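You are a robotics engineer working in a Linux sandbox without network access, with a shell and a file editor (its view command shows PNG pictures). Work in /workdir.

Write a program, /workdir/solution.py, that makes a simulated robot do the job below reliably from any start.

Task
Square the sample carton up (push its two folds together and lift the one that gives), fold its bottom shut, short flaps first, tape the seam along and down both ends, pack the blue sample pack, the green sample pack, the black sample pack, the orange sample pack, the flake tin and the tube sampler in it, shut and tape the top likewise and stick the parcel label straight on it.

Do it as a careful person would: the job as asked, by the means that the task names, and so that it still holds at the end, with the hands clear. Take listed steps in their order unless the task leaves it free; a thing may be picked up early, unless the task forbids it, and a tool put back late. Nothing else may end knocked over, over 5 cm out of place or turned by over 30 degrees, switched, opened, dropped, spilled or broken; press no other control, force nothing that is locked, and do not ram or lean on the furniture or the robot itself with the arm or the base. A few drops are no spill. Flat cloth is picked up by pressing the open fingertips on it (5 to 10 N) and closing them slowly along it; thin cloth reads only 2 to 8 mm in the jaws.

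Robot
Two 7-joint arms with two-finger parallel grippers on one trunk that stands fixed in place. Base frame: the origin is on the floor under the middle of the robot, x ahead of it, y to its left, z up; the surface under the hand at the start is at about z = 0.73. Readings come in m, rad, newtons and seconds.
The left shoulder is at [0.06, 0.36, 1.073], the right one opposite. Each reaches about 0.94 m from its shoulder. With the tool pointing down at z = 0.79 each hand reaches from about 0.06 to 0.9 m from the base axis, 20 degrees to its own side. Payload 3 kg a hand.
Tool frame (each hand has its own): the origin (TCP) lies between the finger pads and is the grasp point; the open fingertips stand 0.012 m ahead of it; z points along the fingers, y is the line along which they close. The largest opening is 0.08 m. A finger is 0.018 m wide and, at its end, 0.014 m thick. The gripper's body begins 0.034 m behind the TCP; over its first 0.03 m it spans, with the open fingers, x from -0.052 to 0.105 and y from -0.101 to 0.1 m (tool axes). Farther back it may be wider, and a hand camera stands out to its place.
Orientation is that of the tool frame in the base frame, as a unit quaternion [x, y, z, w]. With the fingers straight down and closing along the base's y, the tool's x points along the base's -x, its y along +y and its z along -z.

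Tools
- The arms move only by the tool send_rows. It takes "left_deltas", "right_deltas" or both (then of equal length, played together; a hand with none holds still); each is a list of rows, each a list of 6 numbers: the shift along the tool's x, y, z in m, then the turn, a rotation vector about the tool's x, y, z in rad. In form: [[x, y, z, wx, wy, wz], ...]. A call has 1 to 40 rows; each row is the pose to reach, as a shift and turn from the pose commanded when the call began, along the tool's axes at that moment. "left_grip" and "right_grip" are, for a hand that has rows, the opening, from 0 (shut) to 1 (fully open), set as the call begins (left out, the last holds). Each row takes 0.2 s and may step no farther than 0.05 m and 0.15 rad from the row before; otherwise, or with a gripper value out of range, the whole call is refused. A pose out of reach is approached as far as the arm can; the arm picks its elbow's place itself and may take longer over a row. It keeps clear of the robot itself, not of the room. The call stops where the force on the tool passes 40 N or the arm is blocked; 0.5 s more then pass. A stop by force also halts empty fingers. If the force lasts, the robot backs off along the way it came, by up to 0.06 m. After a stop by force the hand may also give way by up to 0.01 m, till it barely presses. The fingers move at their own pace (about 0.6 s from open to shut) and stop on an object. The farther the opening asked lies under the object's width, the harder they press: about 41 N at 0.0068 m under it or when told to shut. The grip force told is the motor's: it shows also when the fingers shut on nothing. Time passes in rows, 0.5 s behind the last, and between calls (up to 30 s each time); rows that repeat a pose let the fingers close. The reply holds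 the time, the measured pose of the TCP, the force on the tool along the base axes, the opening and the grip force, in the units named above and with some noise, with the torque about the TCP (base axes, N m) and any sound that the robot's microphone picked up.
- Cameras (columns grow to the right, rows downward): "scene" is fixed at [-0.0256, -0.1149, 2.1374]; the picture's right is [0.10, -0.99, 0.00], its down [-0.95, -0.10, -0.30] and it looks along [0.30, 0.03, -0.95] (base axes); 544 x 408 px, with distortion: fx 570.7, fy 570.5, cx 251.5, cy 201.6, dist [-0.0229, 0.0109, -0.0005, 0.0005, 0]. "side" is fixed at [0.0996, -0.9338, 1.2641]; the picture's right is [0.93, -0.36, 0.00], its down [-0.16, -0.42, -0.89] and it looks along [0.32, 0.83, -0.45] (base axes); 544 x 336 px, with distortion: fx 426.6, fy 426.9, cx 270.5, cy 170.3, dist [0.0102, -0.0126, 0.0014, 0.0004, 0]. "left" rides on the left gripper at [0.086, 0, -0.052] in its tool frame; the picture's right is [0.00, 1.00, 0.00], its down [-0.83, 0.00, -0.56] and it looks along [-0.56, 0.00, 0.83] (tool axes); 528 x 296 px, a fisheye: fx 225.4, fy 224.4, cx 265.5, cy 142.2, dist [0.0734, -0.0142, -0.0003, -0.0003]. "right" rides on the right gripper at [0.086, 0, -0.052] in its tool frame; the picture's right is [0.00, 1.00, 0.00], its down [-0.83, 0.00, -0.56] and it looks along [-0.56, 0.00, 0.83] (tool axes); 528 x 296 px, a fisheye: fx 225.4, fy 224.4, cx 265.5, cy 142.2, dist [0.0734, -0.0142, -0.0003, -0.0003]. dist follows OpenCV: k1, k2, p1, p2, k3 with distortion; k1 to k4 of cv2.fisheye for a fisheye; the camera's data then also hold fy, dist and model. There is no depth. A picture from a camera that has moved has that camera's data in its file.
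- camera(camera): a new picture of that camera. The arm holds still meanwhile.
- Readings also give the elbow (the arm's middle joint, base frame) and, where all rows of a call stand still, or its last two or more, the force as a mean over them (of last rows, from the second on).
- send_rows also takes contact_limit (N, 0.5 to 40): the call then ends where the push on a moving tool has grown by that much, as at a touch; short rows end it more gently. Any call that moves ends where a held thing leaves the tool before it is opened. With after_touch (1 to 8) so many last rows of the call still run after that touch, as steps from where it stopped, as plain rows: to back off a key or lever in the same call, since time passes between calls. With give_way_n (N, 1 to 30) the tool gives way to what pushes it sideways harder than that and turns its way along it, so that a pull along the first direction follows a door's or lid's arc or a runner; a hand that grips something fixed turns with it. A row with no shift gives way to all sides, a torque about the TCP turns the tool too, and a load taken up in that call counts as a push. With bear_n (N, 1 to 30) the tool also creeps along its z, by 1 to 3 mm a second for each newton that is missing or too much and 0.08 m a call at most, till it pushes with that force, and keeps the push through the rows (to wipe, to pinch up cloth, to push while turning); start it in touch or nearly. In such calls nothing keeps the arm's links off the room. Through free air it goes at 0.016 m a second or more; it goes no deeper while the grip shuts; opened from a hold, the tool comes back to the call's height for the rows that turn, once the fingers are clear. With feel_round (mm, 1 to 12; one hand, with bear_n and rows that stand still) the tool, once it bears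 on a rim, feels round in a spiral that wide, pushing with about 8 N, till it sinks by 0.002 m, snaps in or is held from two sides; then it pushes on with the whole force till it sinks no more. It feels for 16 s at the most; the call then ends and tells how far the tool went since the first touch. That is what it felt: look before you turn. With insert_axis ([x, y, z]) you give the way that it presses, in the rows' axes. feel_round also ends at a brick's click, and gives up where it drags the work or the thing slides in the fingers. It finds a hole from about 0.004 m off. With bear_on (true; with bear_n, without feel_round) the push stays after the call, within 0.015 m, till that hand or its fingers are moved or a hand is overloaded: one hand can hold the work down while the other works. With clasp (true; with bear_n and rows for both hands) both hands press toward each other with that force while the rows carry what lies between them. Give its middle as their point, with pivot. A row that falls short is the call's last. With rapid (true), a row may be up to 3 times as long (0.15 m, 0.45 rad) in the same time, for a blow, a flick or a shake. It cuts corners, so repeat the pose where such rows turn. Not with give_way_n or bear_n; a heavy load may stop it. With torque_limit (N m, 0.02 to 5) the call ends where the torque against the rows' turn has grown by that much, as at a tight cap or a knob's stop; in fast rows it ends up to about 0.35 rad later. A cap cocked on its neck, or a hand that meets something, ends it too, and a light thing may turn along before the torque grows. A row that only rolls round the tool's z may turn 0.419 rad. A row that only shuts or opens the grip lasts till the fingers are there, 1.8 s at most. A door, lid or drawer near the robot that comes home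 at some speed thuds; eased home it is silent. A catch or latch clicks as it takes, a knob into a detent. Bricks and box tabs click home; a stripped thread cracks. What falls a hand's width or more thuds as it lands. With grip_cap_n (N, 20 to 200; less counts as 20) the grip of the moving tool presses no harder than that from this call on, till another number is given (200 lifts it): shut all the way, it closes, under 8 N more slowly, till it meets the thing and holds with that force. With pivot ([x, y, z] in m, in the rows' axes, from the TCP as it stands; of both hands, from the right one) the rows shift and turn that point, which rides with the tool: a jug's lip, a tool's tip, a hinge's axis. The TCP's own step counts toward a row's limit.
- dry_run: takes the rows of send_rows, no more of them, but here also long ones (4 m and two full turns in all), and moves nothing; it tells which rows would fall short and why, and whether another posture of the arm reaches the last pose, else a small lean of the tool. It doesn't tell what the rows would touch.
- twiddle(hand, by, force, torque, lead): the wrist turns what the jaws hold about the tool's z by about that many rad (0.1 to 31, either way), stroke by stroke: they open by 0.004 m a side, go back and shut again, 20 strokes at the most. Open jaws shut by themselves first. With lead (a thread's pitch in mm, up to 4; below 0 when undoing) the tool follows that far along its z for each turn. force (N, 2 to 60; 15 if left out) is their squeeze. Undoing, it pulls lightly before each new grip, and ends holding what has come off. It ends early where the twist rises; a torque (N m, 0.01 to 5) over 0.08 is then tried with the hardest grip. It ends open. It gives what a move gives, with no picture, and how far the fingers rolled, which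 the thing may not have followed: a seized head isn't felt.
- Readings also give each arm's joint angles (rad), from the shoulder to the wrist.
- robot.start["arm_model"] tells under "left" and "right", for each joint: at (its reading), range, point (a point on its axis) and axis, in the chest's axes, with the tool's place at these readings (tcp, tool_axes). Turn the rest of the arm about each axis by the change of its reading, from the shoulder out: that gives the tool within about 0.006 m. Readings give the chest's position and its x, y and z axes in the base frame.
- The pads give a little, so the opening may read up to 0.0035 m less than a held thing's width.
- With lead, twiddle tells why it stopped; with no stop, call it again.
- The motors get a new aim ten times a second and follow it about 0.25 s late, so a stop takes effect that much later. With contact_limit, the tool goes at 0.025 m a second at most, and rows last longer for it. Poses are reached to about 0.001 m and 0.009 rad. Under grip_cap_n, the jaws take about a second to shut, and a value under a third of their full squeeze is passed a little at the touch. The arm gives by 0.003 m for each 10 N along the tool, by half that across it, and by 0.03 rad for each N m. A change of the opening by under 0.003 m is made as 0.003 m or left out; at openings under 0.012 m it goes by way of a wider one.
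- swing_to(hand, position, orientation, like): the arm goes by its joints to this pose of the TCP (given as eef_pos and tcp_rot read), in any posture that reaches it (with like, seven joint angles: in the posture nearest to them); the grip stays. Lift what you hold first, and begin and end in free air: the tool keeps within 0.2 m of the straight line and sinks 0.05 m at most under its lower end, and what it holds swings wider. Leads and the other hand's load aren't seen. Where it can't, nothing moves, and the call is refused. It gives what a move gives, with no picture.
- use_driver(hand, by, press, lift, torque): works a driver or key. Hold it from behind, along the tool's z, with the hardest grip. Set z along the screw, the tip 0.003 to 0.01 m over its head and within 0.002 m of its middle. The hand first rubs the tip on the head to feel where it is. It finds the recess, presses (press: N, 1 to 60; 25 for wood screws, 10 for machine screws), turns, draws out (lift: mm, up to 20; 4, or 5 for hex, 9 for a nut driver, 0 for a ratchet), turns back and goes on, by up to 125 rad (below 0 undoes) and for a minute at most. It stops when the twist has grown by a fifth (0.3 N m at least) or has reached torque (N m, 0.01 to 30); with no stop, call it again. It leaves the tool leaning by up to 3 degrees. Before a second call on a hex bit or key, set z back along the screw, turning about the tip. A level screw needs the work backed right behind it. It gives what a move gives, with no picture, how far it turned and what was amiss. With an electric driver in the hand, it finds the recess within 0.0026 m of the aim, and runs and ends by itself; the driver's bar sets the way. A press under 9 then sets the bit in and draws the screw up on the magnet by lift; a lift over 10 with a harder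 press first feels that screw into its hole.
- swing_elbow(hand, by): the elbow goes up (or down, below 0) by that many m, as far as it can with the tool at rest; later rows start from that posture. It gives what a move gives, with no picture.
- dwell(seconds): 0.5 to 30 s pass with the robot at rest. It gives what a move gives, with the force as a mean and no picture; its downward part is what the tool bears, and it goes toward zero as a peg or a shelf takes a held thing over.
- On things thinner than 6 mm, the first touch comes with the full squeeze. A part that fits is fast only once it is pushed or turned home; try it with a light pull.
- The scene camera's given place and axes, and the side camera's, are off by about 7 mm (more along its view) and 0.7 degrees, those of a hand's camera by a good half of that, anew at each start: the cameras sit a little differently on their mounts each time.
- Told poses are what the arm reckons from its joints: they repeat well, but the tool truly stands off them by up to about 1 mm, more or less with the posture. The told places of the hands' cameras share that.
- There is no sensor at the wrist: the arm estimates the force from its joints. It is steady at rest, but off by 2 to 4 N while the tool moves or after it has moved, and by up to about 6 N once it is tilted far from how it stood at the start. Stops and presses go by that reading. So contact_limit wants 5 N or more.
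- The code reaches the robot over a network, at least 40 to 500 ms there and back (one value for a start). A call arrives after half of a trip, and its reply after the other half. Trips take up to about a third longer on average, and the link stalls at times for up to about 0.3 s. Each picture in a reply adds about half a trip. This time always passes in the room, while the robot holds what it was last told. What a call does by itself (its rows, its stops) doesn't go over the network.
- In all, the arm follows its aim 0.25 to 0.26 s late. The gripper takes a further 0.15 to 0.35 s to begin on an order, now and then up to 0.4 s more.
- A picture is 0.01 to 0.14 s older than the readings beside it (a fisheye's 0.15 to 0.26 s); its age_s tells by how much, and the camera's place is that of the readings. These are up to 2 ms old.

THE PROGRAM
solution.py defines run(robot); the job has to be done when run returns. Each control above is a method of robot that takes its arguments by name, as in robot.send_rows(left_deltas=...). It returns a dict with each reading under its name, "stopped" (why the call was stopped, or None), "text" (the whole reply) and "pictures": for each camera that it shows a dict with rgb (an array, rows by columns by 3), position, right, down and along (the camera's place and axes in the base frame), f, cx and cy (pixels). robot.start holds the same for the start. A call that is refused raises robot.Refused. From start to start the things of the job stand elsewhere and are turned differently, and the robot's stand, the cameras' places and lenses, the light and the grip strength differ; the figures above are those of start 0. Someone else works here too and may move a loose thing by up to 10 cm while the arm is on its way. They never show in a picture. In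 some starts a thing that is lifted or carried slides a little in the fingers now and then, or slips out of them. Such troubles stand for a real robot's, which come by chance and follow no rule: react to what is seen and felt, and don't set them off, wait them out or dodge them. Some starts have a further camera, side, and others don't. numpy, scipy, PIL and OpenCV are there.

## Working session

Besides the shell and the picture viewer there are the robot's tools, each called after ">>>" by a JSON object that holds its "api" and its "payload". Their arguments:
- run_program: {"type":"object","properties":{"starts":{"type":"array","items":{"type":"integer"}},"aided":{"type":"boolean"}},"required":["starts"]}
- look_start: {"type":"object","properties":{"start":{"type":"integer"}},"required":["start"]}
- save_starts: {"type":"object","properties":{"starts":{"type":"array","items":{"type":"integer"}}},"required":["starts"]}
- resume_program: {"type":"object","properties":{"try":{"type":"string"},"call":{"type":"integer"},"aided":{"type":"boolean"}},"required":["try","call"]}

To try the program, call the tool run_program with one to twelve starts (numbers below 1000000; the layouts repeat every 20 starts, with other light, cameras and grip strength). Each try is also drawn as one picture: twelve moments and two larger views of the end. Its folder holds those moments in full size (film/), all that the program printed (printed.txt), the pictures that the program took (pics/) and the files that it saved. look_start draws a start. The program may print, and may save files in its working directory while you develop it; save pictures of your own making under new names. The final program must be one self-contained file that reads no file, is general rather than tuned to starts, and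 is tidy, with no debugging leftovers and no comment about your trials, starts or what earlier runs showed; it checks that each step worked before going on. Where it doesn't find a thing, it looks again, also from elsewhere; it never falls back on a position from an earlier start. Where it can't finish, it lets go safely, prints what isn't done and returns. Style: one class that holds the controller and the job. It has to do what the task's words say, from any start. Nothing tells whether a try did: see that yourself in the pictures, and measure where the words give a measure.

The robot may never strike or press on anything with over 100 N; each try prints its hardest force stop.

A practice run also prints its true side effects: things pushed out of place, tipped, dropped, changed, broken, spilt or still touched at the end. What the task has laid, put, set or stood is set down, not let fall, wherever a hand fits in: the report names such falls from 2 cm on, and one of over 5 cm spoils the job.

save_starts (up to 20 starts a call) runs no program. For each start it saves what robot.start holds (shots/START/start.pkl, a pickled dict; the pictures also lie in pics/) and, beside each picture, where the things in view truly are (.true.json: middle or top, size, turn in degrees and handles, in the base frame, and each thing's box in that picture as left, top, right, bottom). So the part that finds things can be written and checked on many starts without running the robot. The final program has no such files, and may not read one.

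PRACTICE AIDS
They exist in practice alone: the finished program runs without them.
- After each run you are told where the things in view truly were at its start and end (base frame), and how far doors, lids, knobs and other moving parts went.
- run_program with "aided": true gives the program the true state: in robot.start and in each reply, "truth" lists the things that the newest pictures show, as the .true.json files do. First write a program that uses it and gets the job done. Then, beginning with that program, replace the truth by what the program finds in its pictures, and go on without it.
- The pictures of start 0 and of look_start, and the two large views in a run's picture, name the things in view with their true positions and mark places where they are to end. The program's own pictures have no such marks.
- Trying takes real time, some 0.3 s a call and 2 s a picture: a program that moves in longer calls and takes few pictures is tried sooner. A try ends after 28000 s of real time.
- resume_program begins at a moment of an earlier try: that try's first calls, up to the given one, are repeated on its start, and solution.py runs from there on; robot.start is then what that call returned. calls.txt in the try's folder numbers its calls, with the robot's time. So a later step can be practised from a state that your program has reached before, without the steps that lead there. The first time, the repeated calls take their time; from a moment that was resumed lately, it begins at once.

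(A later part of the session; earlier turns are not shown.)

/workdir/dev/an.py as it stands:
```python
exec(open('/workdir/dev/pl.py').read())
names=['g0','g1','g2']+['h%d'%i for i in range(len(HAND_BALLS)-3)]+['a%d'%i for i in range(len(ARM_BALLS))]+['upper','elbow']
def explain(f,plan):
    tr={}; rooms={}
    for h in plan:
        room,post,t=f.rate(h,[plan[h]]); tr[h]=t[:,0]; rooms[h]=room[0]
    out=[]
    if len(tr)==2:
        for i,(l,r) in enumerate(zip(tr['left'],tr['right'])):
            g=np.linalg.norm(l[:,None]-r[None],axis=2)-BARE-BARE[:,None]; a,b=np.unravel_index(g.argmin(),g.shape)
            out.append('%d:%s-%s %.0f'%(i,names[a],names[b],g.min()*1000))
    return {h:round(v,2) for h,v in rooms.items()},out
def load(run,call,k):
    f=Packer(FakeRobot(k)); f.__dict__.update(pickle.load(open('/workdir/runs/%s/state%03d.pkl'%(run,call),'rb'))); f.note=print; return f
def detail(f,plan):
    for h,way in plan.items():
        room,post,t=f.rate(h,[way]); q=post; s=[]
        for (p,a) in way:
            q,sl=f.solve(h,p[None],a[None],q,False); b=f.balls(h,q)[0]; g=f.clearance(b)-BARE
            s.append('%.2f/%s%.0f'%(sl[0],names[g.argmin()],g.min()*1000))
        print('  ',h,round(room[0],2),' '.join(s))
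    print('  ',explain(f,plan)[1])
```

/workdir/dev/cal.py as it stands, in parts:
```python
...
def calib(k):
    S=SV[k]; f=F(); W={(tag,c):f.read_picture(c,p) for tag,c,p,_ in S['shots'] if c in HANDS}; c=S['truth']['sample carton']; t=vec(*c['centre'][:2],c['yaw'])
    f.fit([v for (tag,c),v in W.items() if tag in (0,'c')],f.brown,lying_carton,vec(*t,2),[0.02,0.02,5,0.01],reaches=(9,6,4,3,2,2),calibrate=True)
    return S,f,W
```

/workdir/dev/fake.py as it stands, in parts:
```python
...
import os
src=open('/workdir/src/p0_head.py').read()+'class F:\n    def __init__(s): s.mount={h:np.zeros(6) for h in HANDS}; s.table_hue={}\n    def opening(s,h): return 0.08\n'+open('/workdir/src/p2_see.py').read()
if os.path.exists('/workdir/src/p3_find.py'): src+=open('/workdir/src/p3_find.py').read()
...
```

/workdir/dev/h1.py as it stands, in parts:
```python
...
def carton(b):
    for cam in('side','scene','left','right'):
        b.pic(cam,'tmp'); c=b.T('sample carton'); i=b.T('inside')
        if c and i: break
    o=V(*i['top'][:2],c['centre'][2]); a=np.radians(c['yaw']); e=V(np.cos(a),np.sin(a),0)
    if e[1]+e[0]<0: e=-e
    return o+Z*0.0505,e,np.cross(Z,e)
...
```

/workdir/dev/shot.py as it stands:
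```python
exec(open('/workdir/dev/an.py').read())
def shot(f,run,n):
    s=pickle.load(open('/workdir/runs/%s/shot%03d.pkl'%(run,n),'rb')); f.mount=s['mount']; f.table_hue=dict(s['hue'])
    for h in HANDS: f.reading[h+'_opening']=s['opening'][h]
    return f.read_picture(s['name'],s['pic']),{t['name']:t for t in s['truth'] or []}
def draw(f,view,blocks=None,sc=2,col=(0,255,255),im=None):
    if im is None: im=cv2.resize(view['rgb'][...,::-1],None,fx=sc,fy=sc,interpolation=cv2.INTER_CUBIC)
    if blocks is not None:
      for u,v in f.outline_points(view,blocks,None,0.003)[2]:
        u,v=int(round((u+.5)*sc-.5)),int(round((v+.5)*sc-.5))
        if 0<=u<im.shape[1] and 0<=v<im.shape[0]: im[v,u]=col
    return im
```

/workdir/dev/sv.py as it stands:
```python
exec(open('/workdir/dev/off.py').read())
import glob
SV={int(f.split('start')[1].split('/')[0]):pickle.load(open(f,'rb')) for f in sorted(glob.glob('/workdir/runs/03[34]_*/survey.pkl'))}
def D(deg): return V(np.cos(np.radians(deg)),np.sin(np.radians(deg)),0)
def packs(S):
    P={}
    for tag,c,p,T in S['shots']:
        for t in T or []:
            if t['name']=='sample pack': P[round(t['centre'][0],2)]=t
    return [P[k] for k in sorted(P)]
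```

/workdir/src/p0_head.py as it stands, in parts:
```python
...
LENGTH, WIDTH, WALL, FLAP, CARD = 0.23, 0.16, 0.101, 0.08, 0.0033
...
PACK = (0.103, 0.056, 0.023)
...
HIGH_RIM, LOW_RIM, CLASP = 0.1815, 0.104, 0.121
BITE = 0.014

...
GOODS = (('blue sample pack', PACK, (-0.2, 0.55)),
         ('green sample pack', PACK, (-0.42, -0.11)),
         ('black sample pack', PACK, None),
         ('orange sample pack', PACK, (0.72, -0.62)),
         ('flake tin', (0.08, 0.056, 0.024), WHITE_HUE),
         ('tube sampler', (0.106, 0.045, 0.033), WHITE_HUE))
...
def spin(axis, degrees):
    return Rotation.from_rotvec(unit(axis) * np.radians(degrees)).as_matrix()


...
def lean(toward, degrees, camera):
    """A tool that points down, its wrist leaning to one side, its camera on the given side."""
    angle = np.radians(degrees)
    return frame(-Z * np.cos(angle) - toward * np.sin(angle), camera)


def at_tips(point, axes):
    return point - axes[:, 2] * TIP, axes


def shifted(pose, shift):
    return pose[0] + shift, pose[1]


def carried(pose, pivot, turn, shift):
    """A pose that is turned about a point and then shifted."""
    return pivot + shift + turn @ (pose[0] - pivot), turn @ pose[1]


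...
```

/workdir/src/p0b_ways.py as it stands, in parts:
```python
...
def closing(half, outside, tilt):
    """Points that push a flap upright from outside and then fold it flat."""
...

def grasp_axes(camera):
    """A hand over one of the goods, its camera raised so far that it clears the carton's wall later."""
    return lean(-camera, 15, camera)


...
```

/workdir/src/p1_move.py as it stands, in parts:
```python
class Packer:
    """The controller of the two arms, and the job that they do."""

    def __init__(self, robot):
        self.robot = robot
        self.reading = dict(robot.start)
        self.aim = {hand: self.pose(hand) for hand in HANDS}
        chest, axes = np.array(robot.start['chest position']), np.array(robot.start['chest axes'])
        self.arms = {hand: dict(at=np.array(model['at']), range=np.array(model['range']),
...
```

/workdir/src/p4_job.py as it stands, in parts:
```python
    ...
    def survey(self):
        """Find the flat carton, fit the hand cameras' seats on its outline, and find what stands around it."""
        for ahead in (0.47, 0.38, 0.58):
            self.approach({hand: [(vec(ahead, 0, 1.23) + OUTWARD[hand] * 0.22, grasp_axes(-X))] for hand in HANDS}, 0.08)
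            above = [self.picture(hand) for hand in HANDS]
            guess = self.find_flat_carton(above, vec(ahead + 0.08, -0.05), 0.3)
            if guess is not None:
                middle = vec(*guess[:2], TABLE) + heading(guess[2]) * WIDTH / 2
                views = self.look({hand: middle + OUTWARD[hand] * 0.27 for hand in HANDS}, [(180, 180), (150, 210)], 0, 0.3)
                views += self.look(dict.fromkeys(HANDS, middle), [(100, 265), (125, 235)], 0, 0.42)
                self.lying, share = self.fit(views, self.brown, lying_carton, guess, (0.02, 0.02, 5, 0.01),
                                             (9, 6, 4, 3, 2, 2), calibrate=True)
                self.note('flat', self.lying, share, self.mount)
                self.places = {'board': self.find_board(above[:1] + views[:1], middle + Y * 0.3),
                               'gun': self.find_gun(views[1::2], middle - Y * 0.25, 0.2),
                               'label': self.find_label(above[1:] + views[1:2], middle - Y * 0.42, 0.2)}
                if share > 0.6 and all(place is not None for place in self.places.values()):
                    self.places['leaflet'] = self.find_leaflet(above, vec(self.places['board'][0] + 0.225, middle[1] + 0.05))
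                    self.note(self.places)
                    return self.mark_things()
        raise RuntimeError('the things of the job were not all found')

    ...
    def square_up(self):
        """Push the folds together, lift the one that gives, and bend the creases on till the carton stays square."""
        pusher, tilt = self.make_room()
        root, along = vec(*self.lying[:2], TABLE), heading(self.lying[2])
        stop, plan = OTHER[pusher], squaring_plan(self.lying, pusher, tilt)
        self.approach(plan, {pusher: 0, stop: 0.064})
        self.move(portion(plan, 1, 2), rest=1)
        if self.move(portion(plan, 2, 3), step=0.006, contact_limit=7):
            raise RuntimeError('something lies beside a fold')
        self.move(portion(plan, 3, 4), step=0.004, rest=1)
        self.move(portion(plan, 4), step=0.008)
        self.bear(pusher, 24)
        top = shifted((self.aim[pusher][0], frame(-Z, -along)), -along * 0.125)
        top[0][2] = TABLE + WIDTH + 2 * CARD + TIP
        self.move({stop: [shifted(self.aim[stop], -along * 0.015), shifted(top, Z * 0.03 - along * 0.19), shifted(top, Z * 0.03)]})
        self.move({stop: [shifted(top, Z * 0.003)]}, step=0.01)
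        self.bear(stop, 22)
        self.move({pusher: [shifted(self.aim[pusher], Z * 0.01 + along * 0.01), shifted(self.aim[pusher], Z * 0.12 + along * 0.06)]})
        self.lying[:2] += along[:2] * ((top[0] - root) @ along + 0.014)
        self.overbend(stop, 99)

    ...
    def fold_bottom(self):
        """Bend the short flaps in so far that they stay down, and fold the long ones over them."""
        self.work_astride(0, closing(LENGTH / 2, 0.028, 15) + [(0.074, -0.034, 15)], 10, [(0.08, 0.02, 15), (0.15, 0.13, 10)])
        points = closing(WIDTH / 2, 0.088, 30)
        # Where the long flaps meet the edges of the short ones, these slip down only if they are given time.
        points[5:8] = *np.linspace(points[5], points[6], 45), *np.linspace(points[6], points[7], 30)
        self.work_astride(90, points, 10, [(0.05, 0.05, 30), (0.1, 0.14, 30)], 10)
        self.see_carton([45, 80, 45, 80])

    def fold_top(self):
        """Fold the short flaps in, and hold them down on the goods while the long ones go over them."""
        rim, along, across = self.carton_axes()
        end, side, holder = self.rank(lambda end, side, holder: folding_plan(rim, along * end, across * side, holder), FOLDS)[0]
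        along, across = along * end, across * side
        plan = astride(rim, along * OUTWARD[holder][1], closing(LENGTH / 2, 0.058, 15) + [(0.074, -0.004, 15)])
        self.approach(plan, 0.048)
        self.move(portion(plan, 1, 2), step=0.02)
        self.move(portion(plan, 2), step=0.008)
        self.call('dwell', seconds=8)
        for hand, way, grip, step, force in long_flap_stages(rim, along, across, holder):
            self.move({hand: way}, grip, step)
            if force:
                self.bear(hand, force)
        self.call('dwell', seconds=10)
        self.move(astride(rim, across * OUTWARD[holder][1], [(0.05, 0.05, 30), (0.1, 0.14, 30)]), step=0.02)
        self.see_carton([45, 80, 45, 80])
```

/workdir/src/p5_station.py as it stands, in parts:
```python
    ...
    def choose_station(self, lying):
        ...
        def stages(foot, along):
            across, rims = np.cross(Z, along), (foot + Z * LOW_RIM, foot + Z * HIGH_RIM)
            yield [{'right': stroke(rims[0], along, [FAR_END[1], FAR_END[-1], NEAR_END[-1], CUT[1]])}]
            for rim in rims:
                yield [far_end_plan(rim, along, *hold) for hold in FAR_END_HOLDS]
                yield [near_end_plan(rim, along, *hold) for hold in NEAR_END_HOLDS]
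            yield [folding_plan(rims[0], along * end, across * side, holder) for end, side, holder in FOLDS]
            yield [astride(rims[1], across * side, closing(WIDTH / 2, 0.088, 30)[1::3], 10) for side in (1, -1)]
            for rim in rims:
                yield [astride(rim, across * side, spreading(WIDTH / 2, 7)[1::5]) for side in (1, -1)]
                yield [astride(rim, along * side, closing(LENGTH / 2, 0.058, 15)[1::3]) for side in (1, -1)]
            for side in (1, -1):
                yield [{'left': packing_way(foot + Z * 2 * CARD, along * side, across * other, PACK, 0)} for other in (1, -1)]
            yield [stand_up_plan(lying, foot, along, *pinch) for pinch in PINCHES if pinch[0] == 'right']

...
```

View /workdir/runs/063_start6/film.png

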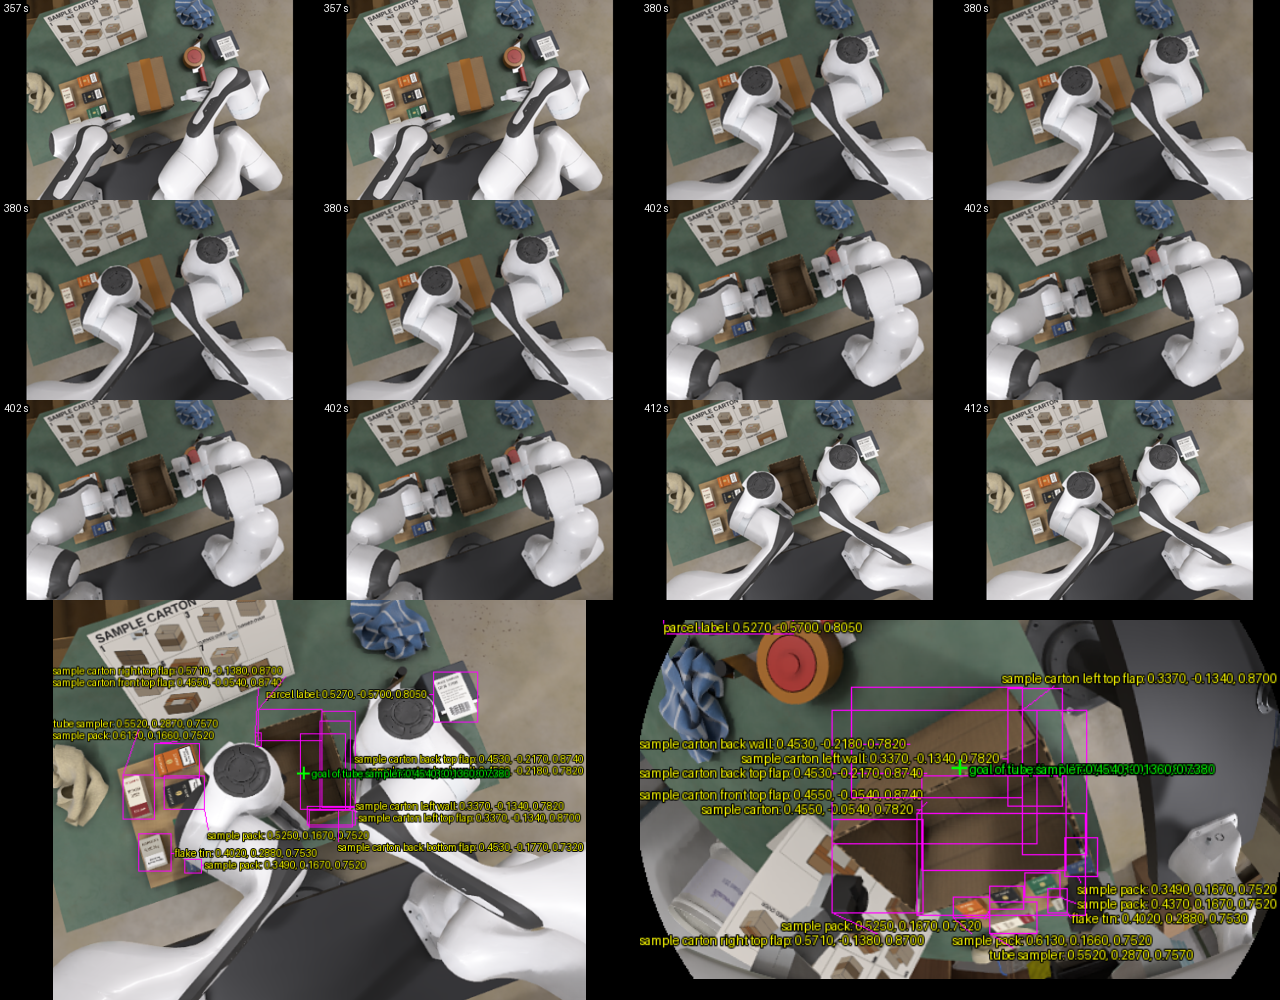

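```bash
cd /workdir && python3 - <<'E'
import pickle,glob
for r in ['056_start6','057_start6','060_start6','061_start6','063_start6']:
  for f in sorted(glob.glob('runs/%s/shot*.pkl'%r)):
    s=pickle.load(open(f,'rb'))
    p=[t['centre'][:2] for t in s['truth'] or [] if t['name'] in('flake tin','sample board')]
    print(r,s['n'],p)
E
cat dev/e25.py dev/e26.py; cat dev/base.py
```

```text
056_start6 35 [[0.402, 0.288]]
056_start6 36 [[0.402, 0.288]]
056_start6 44 [[0.402, 0.288]]
056_start6 45 [[0.402, 0.288]]
056_start6 59 [[0.402, 0.288]]
056_start6 60 [[0.402, 0.288]]
056_start6 63 [[0.402, 0.288]]
056_start6 66 [[0.402, 0.288]]
056_start6 69 [[0.402, 0.288]]
056_start6 71 [[0.402, 0.288]]
057_start6 63 [[0.402, 0.288]]
057_start6 66 [[0.402, 0.288]]
057_start6 69 [[0.402, 0.288]]
057_start6 71 [[0.402, 0.288]]
060_start6 64 [[0.402, 0.288]]
060_start6 67 [[0.402, 0.288]]
060_start6 70 [[0.402, 0.288]]
060_start6 72 [[0.402, 0.288]]
060_start6 86 [[0.402, 0.288]]
060_start6 87 [[0.402, 0.288]]
060_start6 113 [[0.402, 0.288]]
060_start6 130 [[0.402, 0.288]]
060_start6 131 [[0.402, 0.288]]
060_start6 143 [[0.402, 0.288]]
060_start6 144 [[0.402, 0.288]]
063_start6 147 [[0.402, 0.288]]
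063_start6 148 [[0.402, 0.288]]
063_start6 156 [[0.402, 0.288]]
063_start6 157 [[0.402, 0.288]]
063_start6 168 [[0.402, 0.288]]
063_start6 169 [[0.402, 0.288]]
def run(robot):
    b=B(robot)
    def lab(tag,name=None):
        b.pic('side',name or 'tmp'); t=b.T('parcel label'); print(tag,t and {k:v for k,v in t.items() if k not in('name','box')},b.force('right'),b.last['right_opening'])
    tip=V(0.49,-0.57,0.805); R=frame(V(np.cos(1.0),0,-np.sin(1.0)),x=Y)
    b.go('right',*tcp(tip-R[:,2]*0.04,R),grip=0.7,hold=2); b.go('right',*tcp(tip,R),step=0.01,hold=2); b.pic('right','h0')
    b.grip('right',0,n=6); lab('shut','s0'); b.pic('right','h1')
    b.go('right',*tcp(tip+V(-0.005,0,0.03),R),step=0.005,hold=2); lab('up3','s1')
    b.go('right',*tcp(tip+V(0.0,0,0.07),R),step=0.005,hold=2); lab('up7','s2')
    b.go('right',*tcp(tip+V(0.0,0,0.15),R),step=0.01,hold=2); lab('up15','s3'); b.pic('right','h2')
def run(robot):
    b=B(robot)
    o=V(0.456,-0.124,0.9138); e=V(np.cos(np.radians(49)),np.sin(np.radians(49)),0); n=np.cross(Z,e); E=np.c_[e,n,Z]
    def lab(tag):
        b.pic('left',tag); t=b.T('parcel label'); print(tag,t and ((V(*t['centre'])-o)@E,t['yaw'],t['tilt'],np.array(t['foot_top_z'])-o[2]),(b.force('right')@E).round(1),b.last['right_opening'])
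    b.swing('left',o+n*0.17+Z*0.09,lean(n,40,n)); b.grip('left',1,n=1)
    ph=np.radians(60); R=frame(e*np.cos(ph)-Z*np.sin(ph),x=n); end=o+e*0.057+n*0.042
    def at(deg,r=0.094,dz=0): t=np.radians(deg); return tcp(end+r*(-e*np.cos(t)+Z*np.sin(t))+Z*dz,R)
    b.go('right',b.pose('right')[0]+Z*0.12); b.go('right',*at(66,dz=0.03),hold=4); lab('a')
    b.go('right',*at(66,dz=-0.002),step=0.006,hold=2); lab('b')
    b.way('right',[at(55),at(45),at(35)],step=0.008,hold=2); lab('c')
    b.way('right',[at(25),at(15),at(6,0.092)],step=0.008,hold=2); lab('d')
    b.go('right',b.cmd['right'][0]+Z*0.004,grip=0.15,hold=4); lab('e')
    b.go('right',b.cmd['right'][0]-e*0.03+Z*0.003,step=0.004,hold=2); lab('f')
    b.go('right',b.cmd['right'][0]-e*0.02+Z*0.05,step=0.006,hold=2); lab('g')
import numpy as np, cv2, json, pickle, time
from scipy.spatial.transform import Rotation as Rot
np.set_printoptions(precision=4, suppress=True, linewidth=200)
X,Y,Z=np.eye(3)
def V(*a): return np.array(a,float)
def unit(v):
    v=np.asarray(v,float); return v/np.linalg.norm(v)
def rot(axis,deg): return Rot.from_rotvec(unit(axis)*np.radians(deg)).as_matrix()
def rv(R): return Rot.from_matrix(R).as_rotvec()
def frame(z,x=None,y=None):
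    z=unit(z)
    if x is not None:
        x=np.asarray(x,float); x=unit(x-z*(x@z)); y=np.cross(z,x)
    else:
        y=np.asarray(y,float); y=unit(y-z*(y@z)); x=np.cross(y,z)
    return np.column_stack([x,y,z])
DOWN=frame(-Z,x=-X)
CAM_P=V(0.086,0,-0.052); CAM_R=np.column_stack([[0,1,0],[-0.828,0,-0.5607],[-0.5607,0,0.828]])
class B:
    def __init__(s,robot):
        s.r=robot; s.last=robot.start; s.cmd={}; s.n=0; s.truth={}
        for h in('left','right'): s.sync(h)
        s.take(robot.start)
    def take(s,o):
        s.last={**s.last,**o}
        odd=[l for l in o.get('text','').split('\n') if l and not l.startswith(('t:','left_','right_','chest','taken','right joints','left joints','truth','stops so far'))]
        if odd: print('   !',' / '.join(odd)[:260])
        for t in (o.get('truth') or []):
            if isinstance(t,dict): s.truth[t['name']]=t
        return o
    def pose(s,h): return np.array(s.last[h+'_eef_pos']),Rot.from_quat(s.last[h+'_tcp_rot']).as_matrix()
    def force(s,h): return np.array(s.last[h+'_ft_force'])
    def sync(s,h): s.cmd[h]=s.pose(h)
    def path(s,h,way,step,turn):
        p,R=s.cmd[h]; out=[]
        for p1,R1 in way:
            p1=p if p1 is None else np.asarray(p1,float); R1=R if R1 is None else R1
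            w=rv(R.T@R1); n=max(1,int(np.ceil(max(np.linalg.norm(p1-p)/step,np.linalg.norm(w)/turn)-1e-9)))
            out+=[(p+(p1-p)*k/n,R@Rot.from_rotvec(w*k/n).as_matrix()) for k in range(1,n+1)]
            p,R=p1,R1
        return out
    def play(s,paths,grips={},**kw):
        n=max(len(p) for p in paths.values())
        paths={h:p+[p[-1]]*(n-len(p)) for h,p in paths.items()}
        for i in range(0,n,40):
            a=dict(kw)
            for h,P in paths.items():
                p0,R0=s.cmd[h]
                a[h+'_deltas']=[[*map(float,R0.T@(p-p0)),*map(float,rv(R0.T@R))] for p,R in P[i:i+40]]
                if grips.get(h) is not None: a[h+'_grip']=float(grips[h])
            o=s.take(s.r.send_rows(**a))
            if 'out of reach' in o['text']:
                raise RuntimeError('short '+o['text'][-300:])
            if o['stopped'] or 'bear_n' in kw or 'give_way_n' in kw:
                for h in paths: s.sync(h)
                if o['stopped']:
                    return o
            else:
                for h,P in paths.items(): s.cmd[h]=P[i:i+40][-1]
        return o
    def go(s,h,p=None,R=None,grip=None,step=0.04,turn=0.13,hold=0,**kw):
        P=s.path(h,[(p,R)],step,turn); return s.play({h:P+[P[-1]]*hold},{h:grip},**kw)
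    def way(s,h,way,grip=None,step=0.04,turn=0.13,hold=0,**kw):
        P=s.path(h,way,step,turn); return s.play({h:P+[P[-1]]*hold},{h:grip},**kw)
    def both(s,wl,wr,gl=None,gr=None,step=0.04,turn=0.13,hold=0,**kw):
        P={'left':s.path('left',wl,step,turn),'right':s.path('right',wr,step,turn)}
        n=max(map(len,P.values()))+hold
        return s.play({h:p+[p[-1]]*(n-len(p)) for h,p in P.items()},{'left':gl,'right':gr},**kw)
    def grip(s,h,g,n=4,**kw): return s.play({h:[s.cmd[h]]*n},{h:g},**kw)
    def swing(s,h,p,R,**kw):
        o=s.take(s.r.swing_to(hand=h,position=[float(v) for v in p],orientation=[float(v) for v in Rot.from_matrix(R).as_quat()],**kw)); s.sync(h); return o
    def campose(s,eye,target,down):
        z=unit(np.subtract(target,eye)); C=frame(z,y=down); R=C@CAM_R.T
        u,_,vt=np.linalg.svd(R); R=u@vt
        return np.asarray(eye)-R@CAM_P,R
    def pic(s,c,name=None):
        o=s.take(s.r.camera(camera=c)); p=o['pictures'][c]; s.n+=1
        pickle.dump({'pic':p,'read':{k:v for k,v in s.last.items() if k not in('pictures','text')}},open(f'p_{name or s.n}.pkl','wb'))
        cv2.imwrite(f'p_{name or s.n}.png',p['rgb'][...,::-1]); return p
    def rep(s,tag,hs=('left','right')):
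        print(tag,'t=%.1f'%s.last['t'],*[f"| {h[0]} p{s.pose(h)[0]} err{(s.pose(h)[0]-s.cmd[h][0])*1000} {np.degrees(np.linalg.norm(rv(s.pose(h)[1].T@s.cmd[h][1]))):.1f}d F{s.force(h)} o{s.last[h+'_opening']:.4f}" for h in hs])
    def tr(s,*keys):
        print('  TR',[(n.replace('sample carton','c'),t.get('now',None) if 'now' in t else (t.get('centre',t.get('top')),t.get('yaw'),t.get('tilt'))) for n,t in s.truth.items() if any(k in n for k in keys)])
    def T(s,name):
        for t in s.last.get('truth') or []:
            if t['name']==name or t['name']=='sample carton '+name: return t
    def ang(s):
        return ' '.join('%s=%.0f'%(''.join(w[0] if w!='bottom' and w!='back' else w[:2] for w in t['name'].split()[2:]),t['now']) for t in sorted(s.last.get('truth') or [],key=lambda t:t['name']) if 'now' in t)

    def box(s):
        c=s.T('sample carton'); w=s.T('back wall')
        return c,w
```

```bash
cd /workdir && grep -l -i "pack" dev/e*.py dev/st*.py dev/h*.py; cat dev/e27.py dev/e28.py | head -120
```

```text
dev/harness.py
def D(deg): return V(np.cos(np.radians(deg)),np.sin(np.radians(deg)),0)
def view(T,az,tilt,d):
    R=lean(D(az),tilt,D(az)); return T-R@CAM_R[:,2]*d-R@CAM_P,R
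def run(robot):
    b=B(robot); out=[]
    def shot(c,tag):
        o=b.take(robot.camera(camera=c)); out.append((tag,c,o['pictures'][c],o.get('truth')))
    b.both([(V(0.3,0.6,1.1),DOWN)],[(V(0.3,-0.65,1.1),DOWN)],hold=1)
    for c in('scene','side'):
        if c in robot.start['pictures']: shot(c,'park')
    l=V(*b.truth['parcel label']['centre'][:2],0.76); TL=l+V(-0.03,0.78,0); TR=l+V(-0.02,0.06,0); C=l+V(-0.02,0.43,-0.03)
    for k,(al,ar,tilt,d) in enumerate(((180,180,0,0.3),(255,110,0,0.3),(110,255,0,0.3),(110,255,-30,0.28))):
        b.both([view(TL,al,tilt,d)],[view(TR,ar,tilt,d)],hold=1,turn=0.14); shot('left',k); shot('right',k)
    b.both([view(C,100,0,0.42)],[view(C,265,0,0.42)],hold=1); shot('left','c'); shot('right','c')
    pickle.dump({'shots':out,'truth':b.truth},open('survey.pkl','wb'))
def run(robot):
    b=B(robot)
    b.pic('side'); c=b.T('sample carton'); print(c, b.ang())
    a=np.radians(c['yaw']); u=V(np.cos(a),np.sin(a),0); v=np.cross(Z,u); o=V(*c['centre'][:2],0.73+0.083); E=np.c_[u,v,Z]
    def st(tag): print(tag,'pL',(b.pose('left')[0]-o)@E,'pR',(b.pose('right')[0]-o)@E,'FL',(b.force('left')@E).round(1),'FR',(b.force('right')@E).round(1),b.last['stopped'] or '')
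    def hand(sg,gap,c=o,Q=np.eye(3),th=-30):
        r=rot(u,-th)@Z; R=frame(-(sg*u+r),x=sg*u)
        return c+Q@(sg*u*(0.1183+0.015+gap)+Z*0.02),Q@R
    def two(args,**kw): return b.both([hand(-1,*a) for a in args],[hand(1,*a) for a in args],**kw)
    two([(0.05,o+Z*0.12),(0.012,o)],gl=0.7,gr=0.7,hold=2); st('pre')
    two([(0.002,o)],step=0.004,hold=2); st('near')
    b.both([(None,None)],[(None,None)],hold=8,bear_n=10,clasp=True); st('clasp')
    H={h:b.cmd[h] for h in('left','right')}
    def carry(way,**kw): return b.both(*[[(c+Q@(H[h][0]-o),Q@H[h][1]) for c,Q in way] for h in('left','right')],**kw)
    carry([(o+Z*(0.02+0.06*np.sin(np.radians(min(t,60)*1.5))),rot(u,-t)) for t in range(0,91,6)],hold=1,bear_n=10,clasp=True); st('turned')
    b.pic('side','s0'); print(b.T('sample carton'),b.ang()); print(b.last['text'][-900:])
    carry([(o+Z*0.049,rot(u,-90))],step=0.008,hold=2,bear_n=10,clasp=True); st('down')
    b.both([(b.cmd['left'][0]-u*0.02,None)],[(b.cmd['right'][0]+u*0.02,None)],step=0.005)
    b.both([(b.cmd['left'][0]-u*0.03+Z*0.1,None)],[(b.cmd['right'][0]+u*0.03+Z*0.1,None)])
    b.pic('side','s1'); print(b.T('sample carton'),b.T('inside'),b.ang())
```

```bash
cd /workdir && python3 - <<'E'
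exec(open('dev/shot.py').read())
f=load('063_start6',169,6)
ims=[]
for n in (156,157,168,169):
    v,T=shot(f,'063_start6',n); ims.append(draw(f,v,None,sc=1))
cv2.imwrite('v/a.png',cv2.resize(np.vstack([np.hstack(ims[:2]),np.hstack(ims[2:])]),None,fx=1.3,fy=1.3))
v,T=shot(f,'063_start6',168)
for n,t in T.items():
    if 'carton' not in n: print(n,{k:x for k,x in t.items() if k not in('name','box')})
E
```

```text
sample pack {'centre': [0.613, 0.166, 0.752], 'size': [0.056, 0.103, 0.023], 'yaw': 0.0, 'tilt': 0, 'foot_top_z': [0.741, 0.764]}
flake tin {'centre': [0.402, 0.288, 0.753], 'size': [0.056, 0.08, 0.024], 'yaw': -90.0, 'tilt': 0, 'foot_top_z': [0.741, 0.765]}
tube sampler {'centre': [0.552, 0.287, 0.757], 'size': [0.045, 0.106, 0.033], 'yaw': -90.0, 'tilt': 0, 'foot_top_z': [0.741, 0.774]}
parcel label {'centre': [0.527, -0.57, 0.805], 'size': [0.076, 0.114, 0.0], 'yaw': -89.0, 'tilt': 0, 'foot_top_z': [0.804, 0.806]}
```

View /workdir/v/a.png

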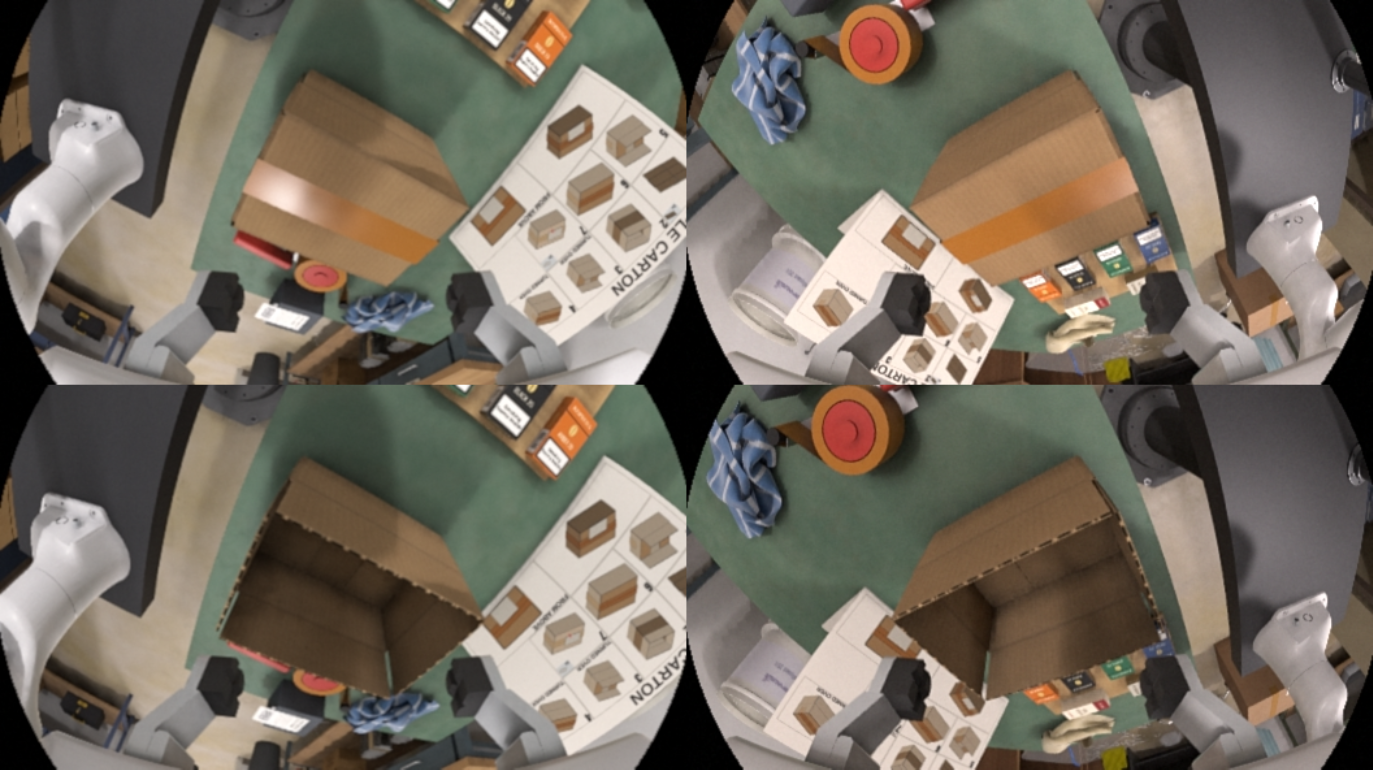

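```bash
cd /workdir && python3 - <<'E'
import re
def sub(f,a,b,n=1):
    s=open(f).read(); assert s.count(a)>=1,(f,a); open(f,'w').write(s.replace(a,b) if n==0 else s.replace(a,b,n))
s=open('src/p0b_ways.py').read()
i=s.index('def grasp_axes'); j=s.index('class Packer') if 'class Packer' in s else len(s)
s=s[:i]+'''def gripping(point, camera, heights):
    """A hand over one of the goods, its camera raised so far that it clears the carton's wall later."""
    return [at_tips(point + Z * height, lean(-camera, 20, camera)) for height in heights]


def packing_way(foot, along, camera, index):
    """A hand lowers one of the goods on its stack, leaning so that it clears that end of the carton.

    The two stacks grow by turns. Over the second the hand leans less, to clear the first.
    """
    (_, width, height), second = GOODS[index][1], index % 2
    out, level = along * (1 - 2 * second), 2 * CARD + PACK[2] * (index // 2)
    tilt = spin(np.cross(out, Z), 20 if second else 24)
    edge = foot + camera * 0.004 + out * ((0.039 if second else 0.045) - width / 2) + Z * (level + 0.002)
    pose = carried(gripping(edge + out * width / 2, camera, [height - BITE])[0], edge, tilt, 0)
    return [shifted(pose, -out * aside + Z * lift) for aside, lift in ((0.018, 0.22 - level), (0.012, 0.06), (0.005, 0.02), (0, 0))]


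'''+s[j:]
open('src/p0b_ways.py','w').write(s)
sub('src/p0_head.py','BITE = 0.014','BITE = 0.012')
sub('src/p4_job.py','grasp_axes(-X)','lean(X, 15, -X)')
sub('src/p4_job.py','closing(LENGTH / 2, 0.058, 15)','closing(LENGTH / 2, 0.028, 15)')
sub('src/p5_station.py','closing(LENGTH / 2, 0.058, 15)','closing(LENGTH / 2, 0.028, 15)')
sub('src/p5_station.py','''            for side in (1, -1):
                yield [{'left': packing_way(foot + Z * 2 * CARD, along * side, across * other, PACK, 0)} for other in (1, -1)]''',
'''            for index in (0, 1):
                yield [{'left': packing_way(foot, along, across * side, index)[::3]} for side in (1, -1)]''')
sub('src/p4_job.py','shifted(self.aim[stop], -along * 0.015), shifted(top, Z * 0.03 - along * 0.19)','shifted(self.aim[stop], Z * 0.02 - along * 0.008), shifted(top, Z * 0.03 - along * 0.19)')
E
tail -c 300 src/p0b_ways.py; head -5 src/p1_move.py; cat dev/an2.py | head -40; cat dev/cal.py; cat dev/pl.py
```

```text
t * ((0.039 if second else 0.045) - width / 2) + Z * (level + 0.002)
    pose = carried(gripping(edge + out * width / 2, camera, [height - BITE])[0], edge, tilt, 0)
    return [shifted(pose, -out * aside + Z * lift) for aside, lift in ((0.018, 0.22 - level), (0.012, 0.06), (0.005, 0.02), (0, 0))]


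class Packer:
    """The controller of the two arms, and the job that they do."""

    def __init__(self, robot):
        self.robot = robot
exec(open('/workdir/dev/an1.py').read().split("if __name__")[0])
HL,CAM,CL=20,-1,0
def long_flap_stages(rim, along, across, holder):
    helper = OTHER[holder]
    pts=closing(WIDTH / 2, 0.088, 35)
    closers = [beside(rim, across, pts), beside(rim, -across, [(a,b,max(c,CL)) for a,b,c in pts])]
    hold = [at_tips(rim + along * ahead + across * 0.035 + Z * height, lean(across,HL,across*CAM))
            for ahead, height in ((0.03, 0.11), (0.014, 0.06), (0.012, 0.03), (0.006, 0))]
    return [(helper, beside(rim - across * 0.02, -along, [(0.098, 0.008, 40)]), 0.048, 0.01),
            (holder, beside(rim, along, [(0.095, 0.06, 15), (0.11, 0.12, 0)]) + hold[:2], 0.08, 0.04),
            (holder, hold[2:], 0.08, 0.008),
            (helper, beside(rim, -along, [(0.13, 0.07, 40), (0.19, 0.12, 20)])
             + beside(rim, unit(-along - across), [(0.22, 0.12, 10)]) + closers[1][:2], 0.048, 0.04),
            (helper, closers[1][2:], 0.048, 0.008),
            (holder, [shifted(hold[-1], across * 0.04 + Z * 0.09)] + closers[0][:2], 0.048, 0.03),
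            (holder, closers[0][2:], 0.048, 0.008)]
f=fake2(6)
for HL,CAM,CL in ((0,1,0),(0,1,20),(15,1,0),(15,1,20),(25,-1,0),(25,-1,20)):
    print(HL,CAM,CL)
    for rimh in (LOW_RIM,):
      for W in ((0.40,-0.08),(0.45,-0.08)):
        row=[]
        for psi in range(-10,111,10):
            rim=vec(*W,TABLE+rimh); al=heading(psi); ac=np.cross(Z,al)
            row.append(f.rate_plans([folding_plan(rim,al*e,ac*s,h) for e,s,h in FOLDS],alone=True)[0].max())
        print('  ',rimh,W,fm(row))
exec(open('/workdir/dev/fake.py').read())
def calib(k):
    S=SV[k]; f=F(); W={(tag,c):f.read_picture(c,p) for tag,c,p,_ in S['shots'] if c in HANDS}; c=S['truth']['sample carton']; t=vec(*c['centre'][:2],c['yaw'])
    f.fit([v for (tag,c),v in W.items() if tag in (0,'c')],f.brown,lying_carton,vec(*t,2),[0.02,0.02,5,0.01],reaches=(9,6,4,3,2,2),calibrate=True)
    return S,f,W
import pickle,numpy as np,time,os
_g={}; exec(open('/workdir/dev/lay2.py').read(),_g); LAY,thing,SV=_g['LAY'],_g['thing'],_g['SV']
parts=[f for f in sorted(os.listdir('/workdir/src')) if f.endswith('.py')]
exec(compile(''.join(open('/workdir/src/'+f).read() for f in parts),'src','exec'))
np.set_printoptions(precision=3,suppress=True,linewidth=220)
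class FakeRobot:
    def __init__(s,k): s.start=pickle.load(open(f'/workdir/shots/{k}/start.pkl','rb'))
def fake(k):
    f=Packer(FakeRobot(k)); r=vec(*LAY[k]['sample carton']['centre'][:2],0.73)
    if k==4: r=vec(0.437,0,0.73)
    b=thing(k,'board') or dict(centre=r+vec(-0.01,0.255,0),yaw=-90); bc=vec(*b['centre'][:2],0.73)
    l=thing(k,'leaflet') or dict(centre=vec(bc[0]+0.305,r[1],0),yaw=-90); d=heading(l['yaw']+90); up=unit(d*0.135+Z*0.265)
    f.things['leaflet']=block(vec(*l['centre'][:2],0.8625)-d*0.029,(heading(l['yaw']),np.cross(up,heading(l['yaw'])),up),(0.42,0.004,0.297))[None]
    f.things['goods']=level_block(*bc[:2],b['yaw'],0.73,(0.22,0.33,0.038))[None]
    g=thing(k,'gun') or dict(handles=[r+vec(-0.085,-0.36,0)],yaw=0); h=vec(*g['handles'][0][:2],0.756); ex=heading(g['yaw']); ey=np.cross(Z,ex)
    f.things['gun']=np.array([level_block(*(h+ex*0.13+ey*0.026)[:2],g['yaw']+a,0.73,(0.102,0.06,0.055)) for a in(0,60,120)]+[level_block(*(h+ex*0.09)[:2],g['yaw'],0.73,(0.3,0.04,0.045))])
    t=thing(k,'label'); f.things['feeder']=level_block(t['centre'][0]+0.02,t['centre'][1],0,0.73,(0.14,0.12,0.075))[None]
    return f,bc,h
def fm(r): return ' '.join('   .' if v<-1.5 else '%4.1f'%v for v in r)

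def fake2(k):
    f=Packer(FakeRobot(k)); c=LAY[k]['sample carton']; g=thing(k,'gun'); b=thing(k,'board'); l=thing(k,'leaflet'); t=thing(k,'label')
    f.lying=vec(*c['centre'][:2],c['yaw'],2)
    if k==4: f.lying[:2]=(0.581,-0.03) if 0 else c['centre'][:2]
    h=vec(*g['handles'][0][:2],0)+spin(Z,g['yaw'])@DISC
    lf=vec(*l['centre'][:2],0)-heading(l['yaw']+90)*0.0965 if l else vec(b['centre'][0]+0.23,f.lying[1]-0.05,0)
    f.places=dict(board=vec(*b['centre'][:2],b['yaw']+90),gun=vec(*h[:2],g['yaw']),label=vec(t['centre'][0]-0.008,t['centre'][1],t['yaw']+90),leaflet=vec(*lf[:2],l['yaw']+90 if l else 0))
    f.mark_things(); f.note=print
    return f
```

```bash
cd /workdir && cat dev/fake.py && python3 - <<'E'
exec(open('dev/cal.py').read())
ims=[]
for k in SV:
    S,f,W=calib(k)
    ims.append(W[(3,'left')]['rgb'][...,::-1])
cv2.imwrite('v/a.png',np.vstack([np.hstack(ims[i:i+2]) for i in range(0,8,2)]))
print(list(SV))
E
```

```text
exec(open('/workdir/dev/sv.py').read())
import os
src=open('/workdir/src/p0_head.py').read()+'class F:\n    def __init__(s): s.mount={h:np.zeros(6) for h in HANDS}; s.table_hue={}\n    def opening(s,h): return 0.08\n'+open('/workdir/src/p2_see.py').read()
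if os.path.exists('/workdir/src/p3_find.py'): src+=open('/workdir/src/p3_find.py').read()
exec(compile(src,'src','exec'))
def draw(f,view,blocks,sc=2,col=(0,255,255),im=None):
    if im is None: im=cv2.resize(view['rgb'][...,::-1],None,fx=sc,fy=sc,interpolation=cv2.INTER_CUBIC)
    for u,v in f.outline_points(view,blocks,None,0.005)[2]:
        u,v=int(round((u+.5)*sc-.5)),int(round((v+.5)*sc-.5))
        if 0<=u<im.shape[1] and 0<=v<im.shape[0]: im[v,u]=col
    return im
[0, 9, 12, 13, 17, 4, 5, 8]
```

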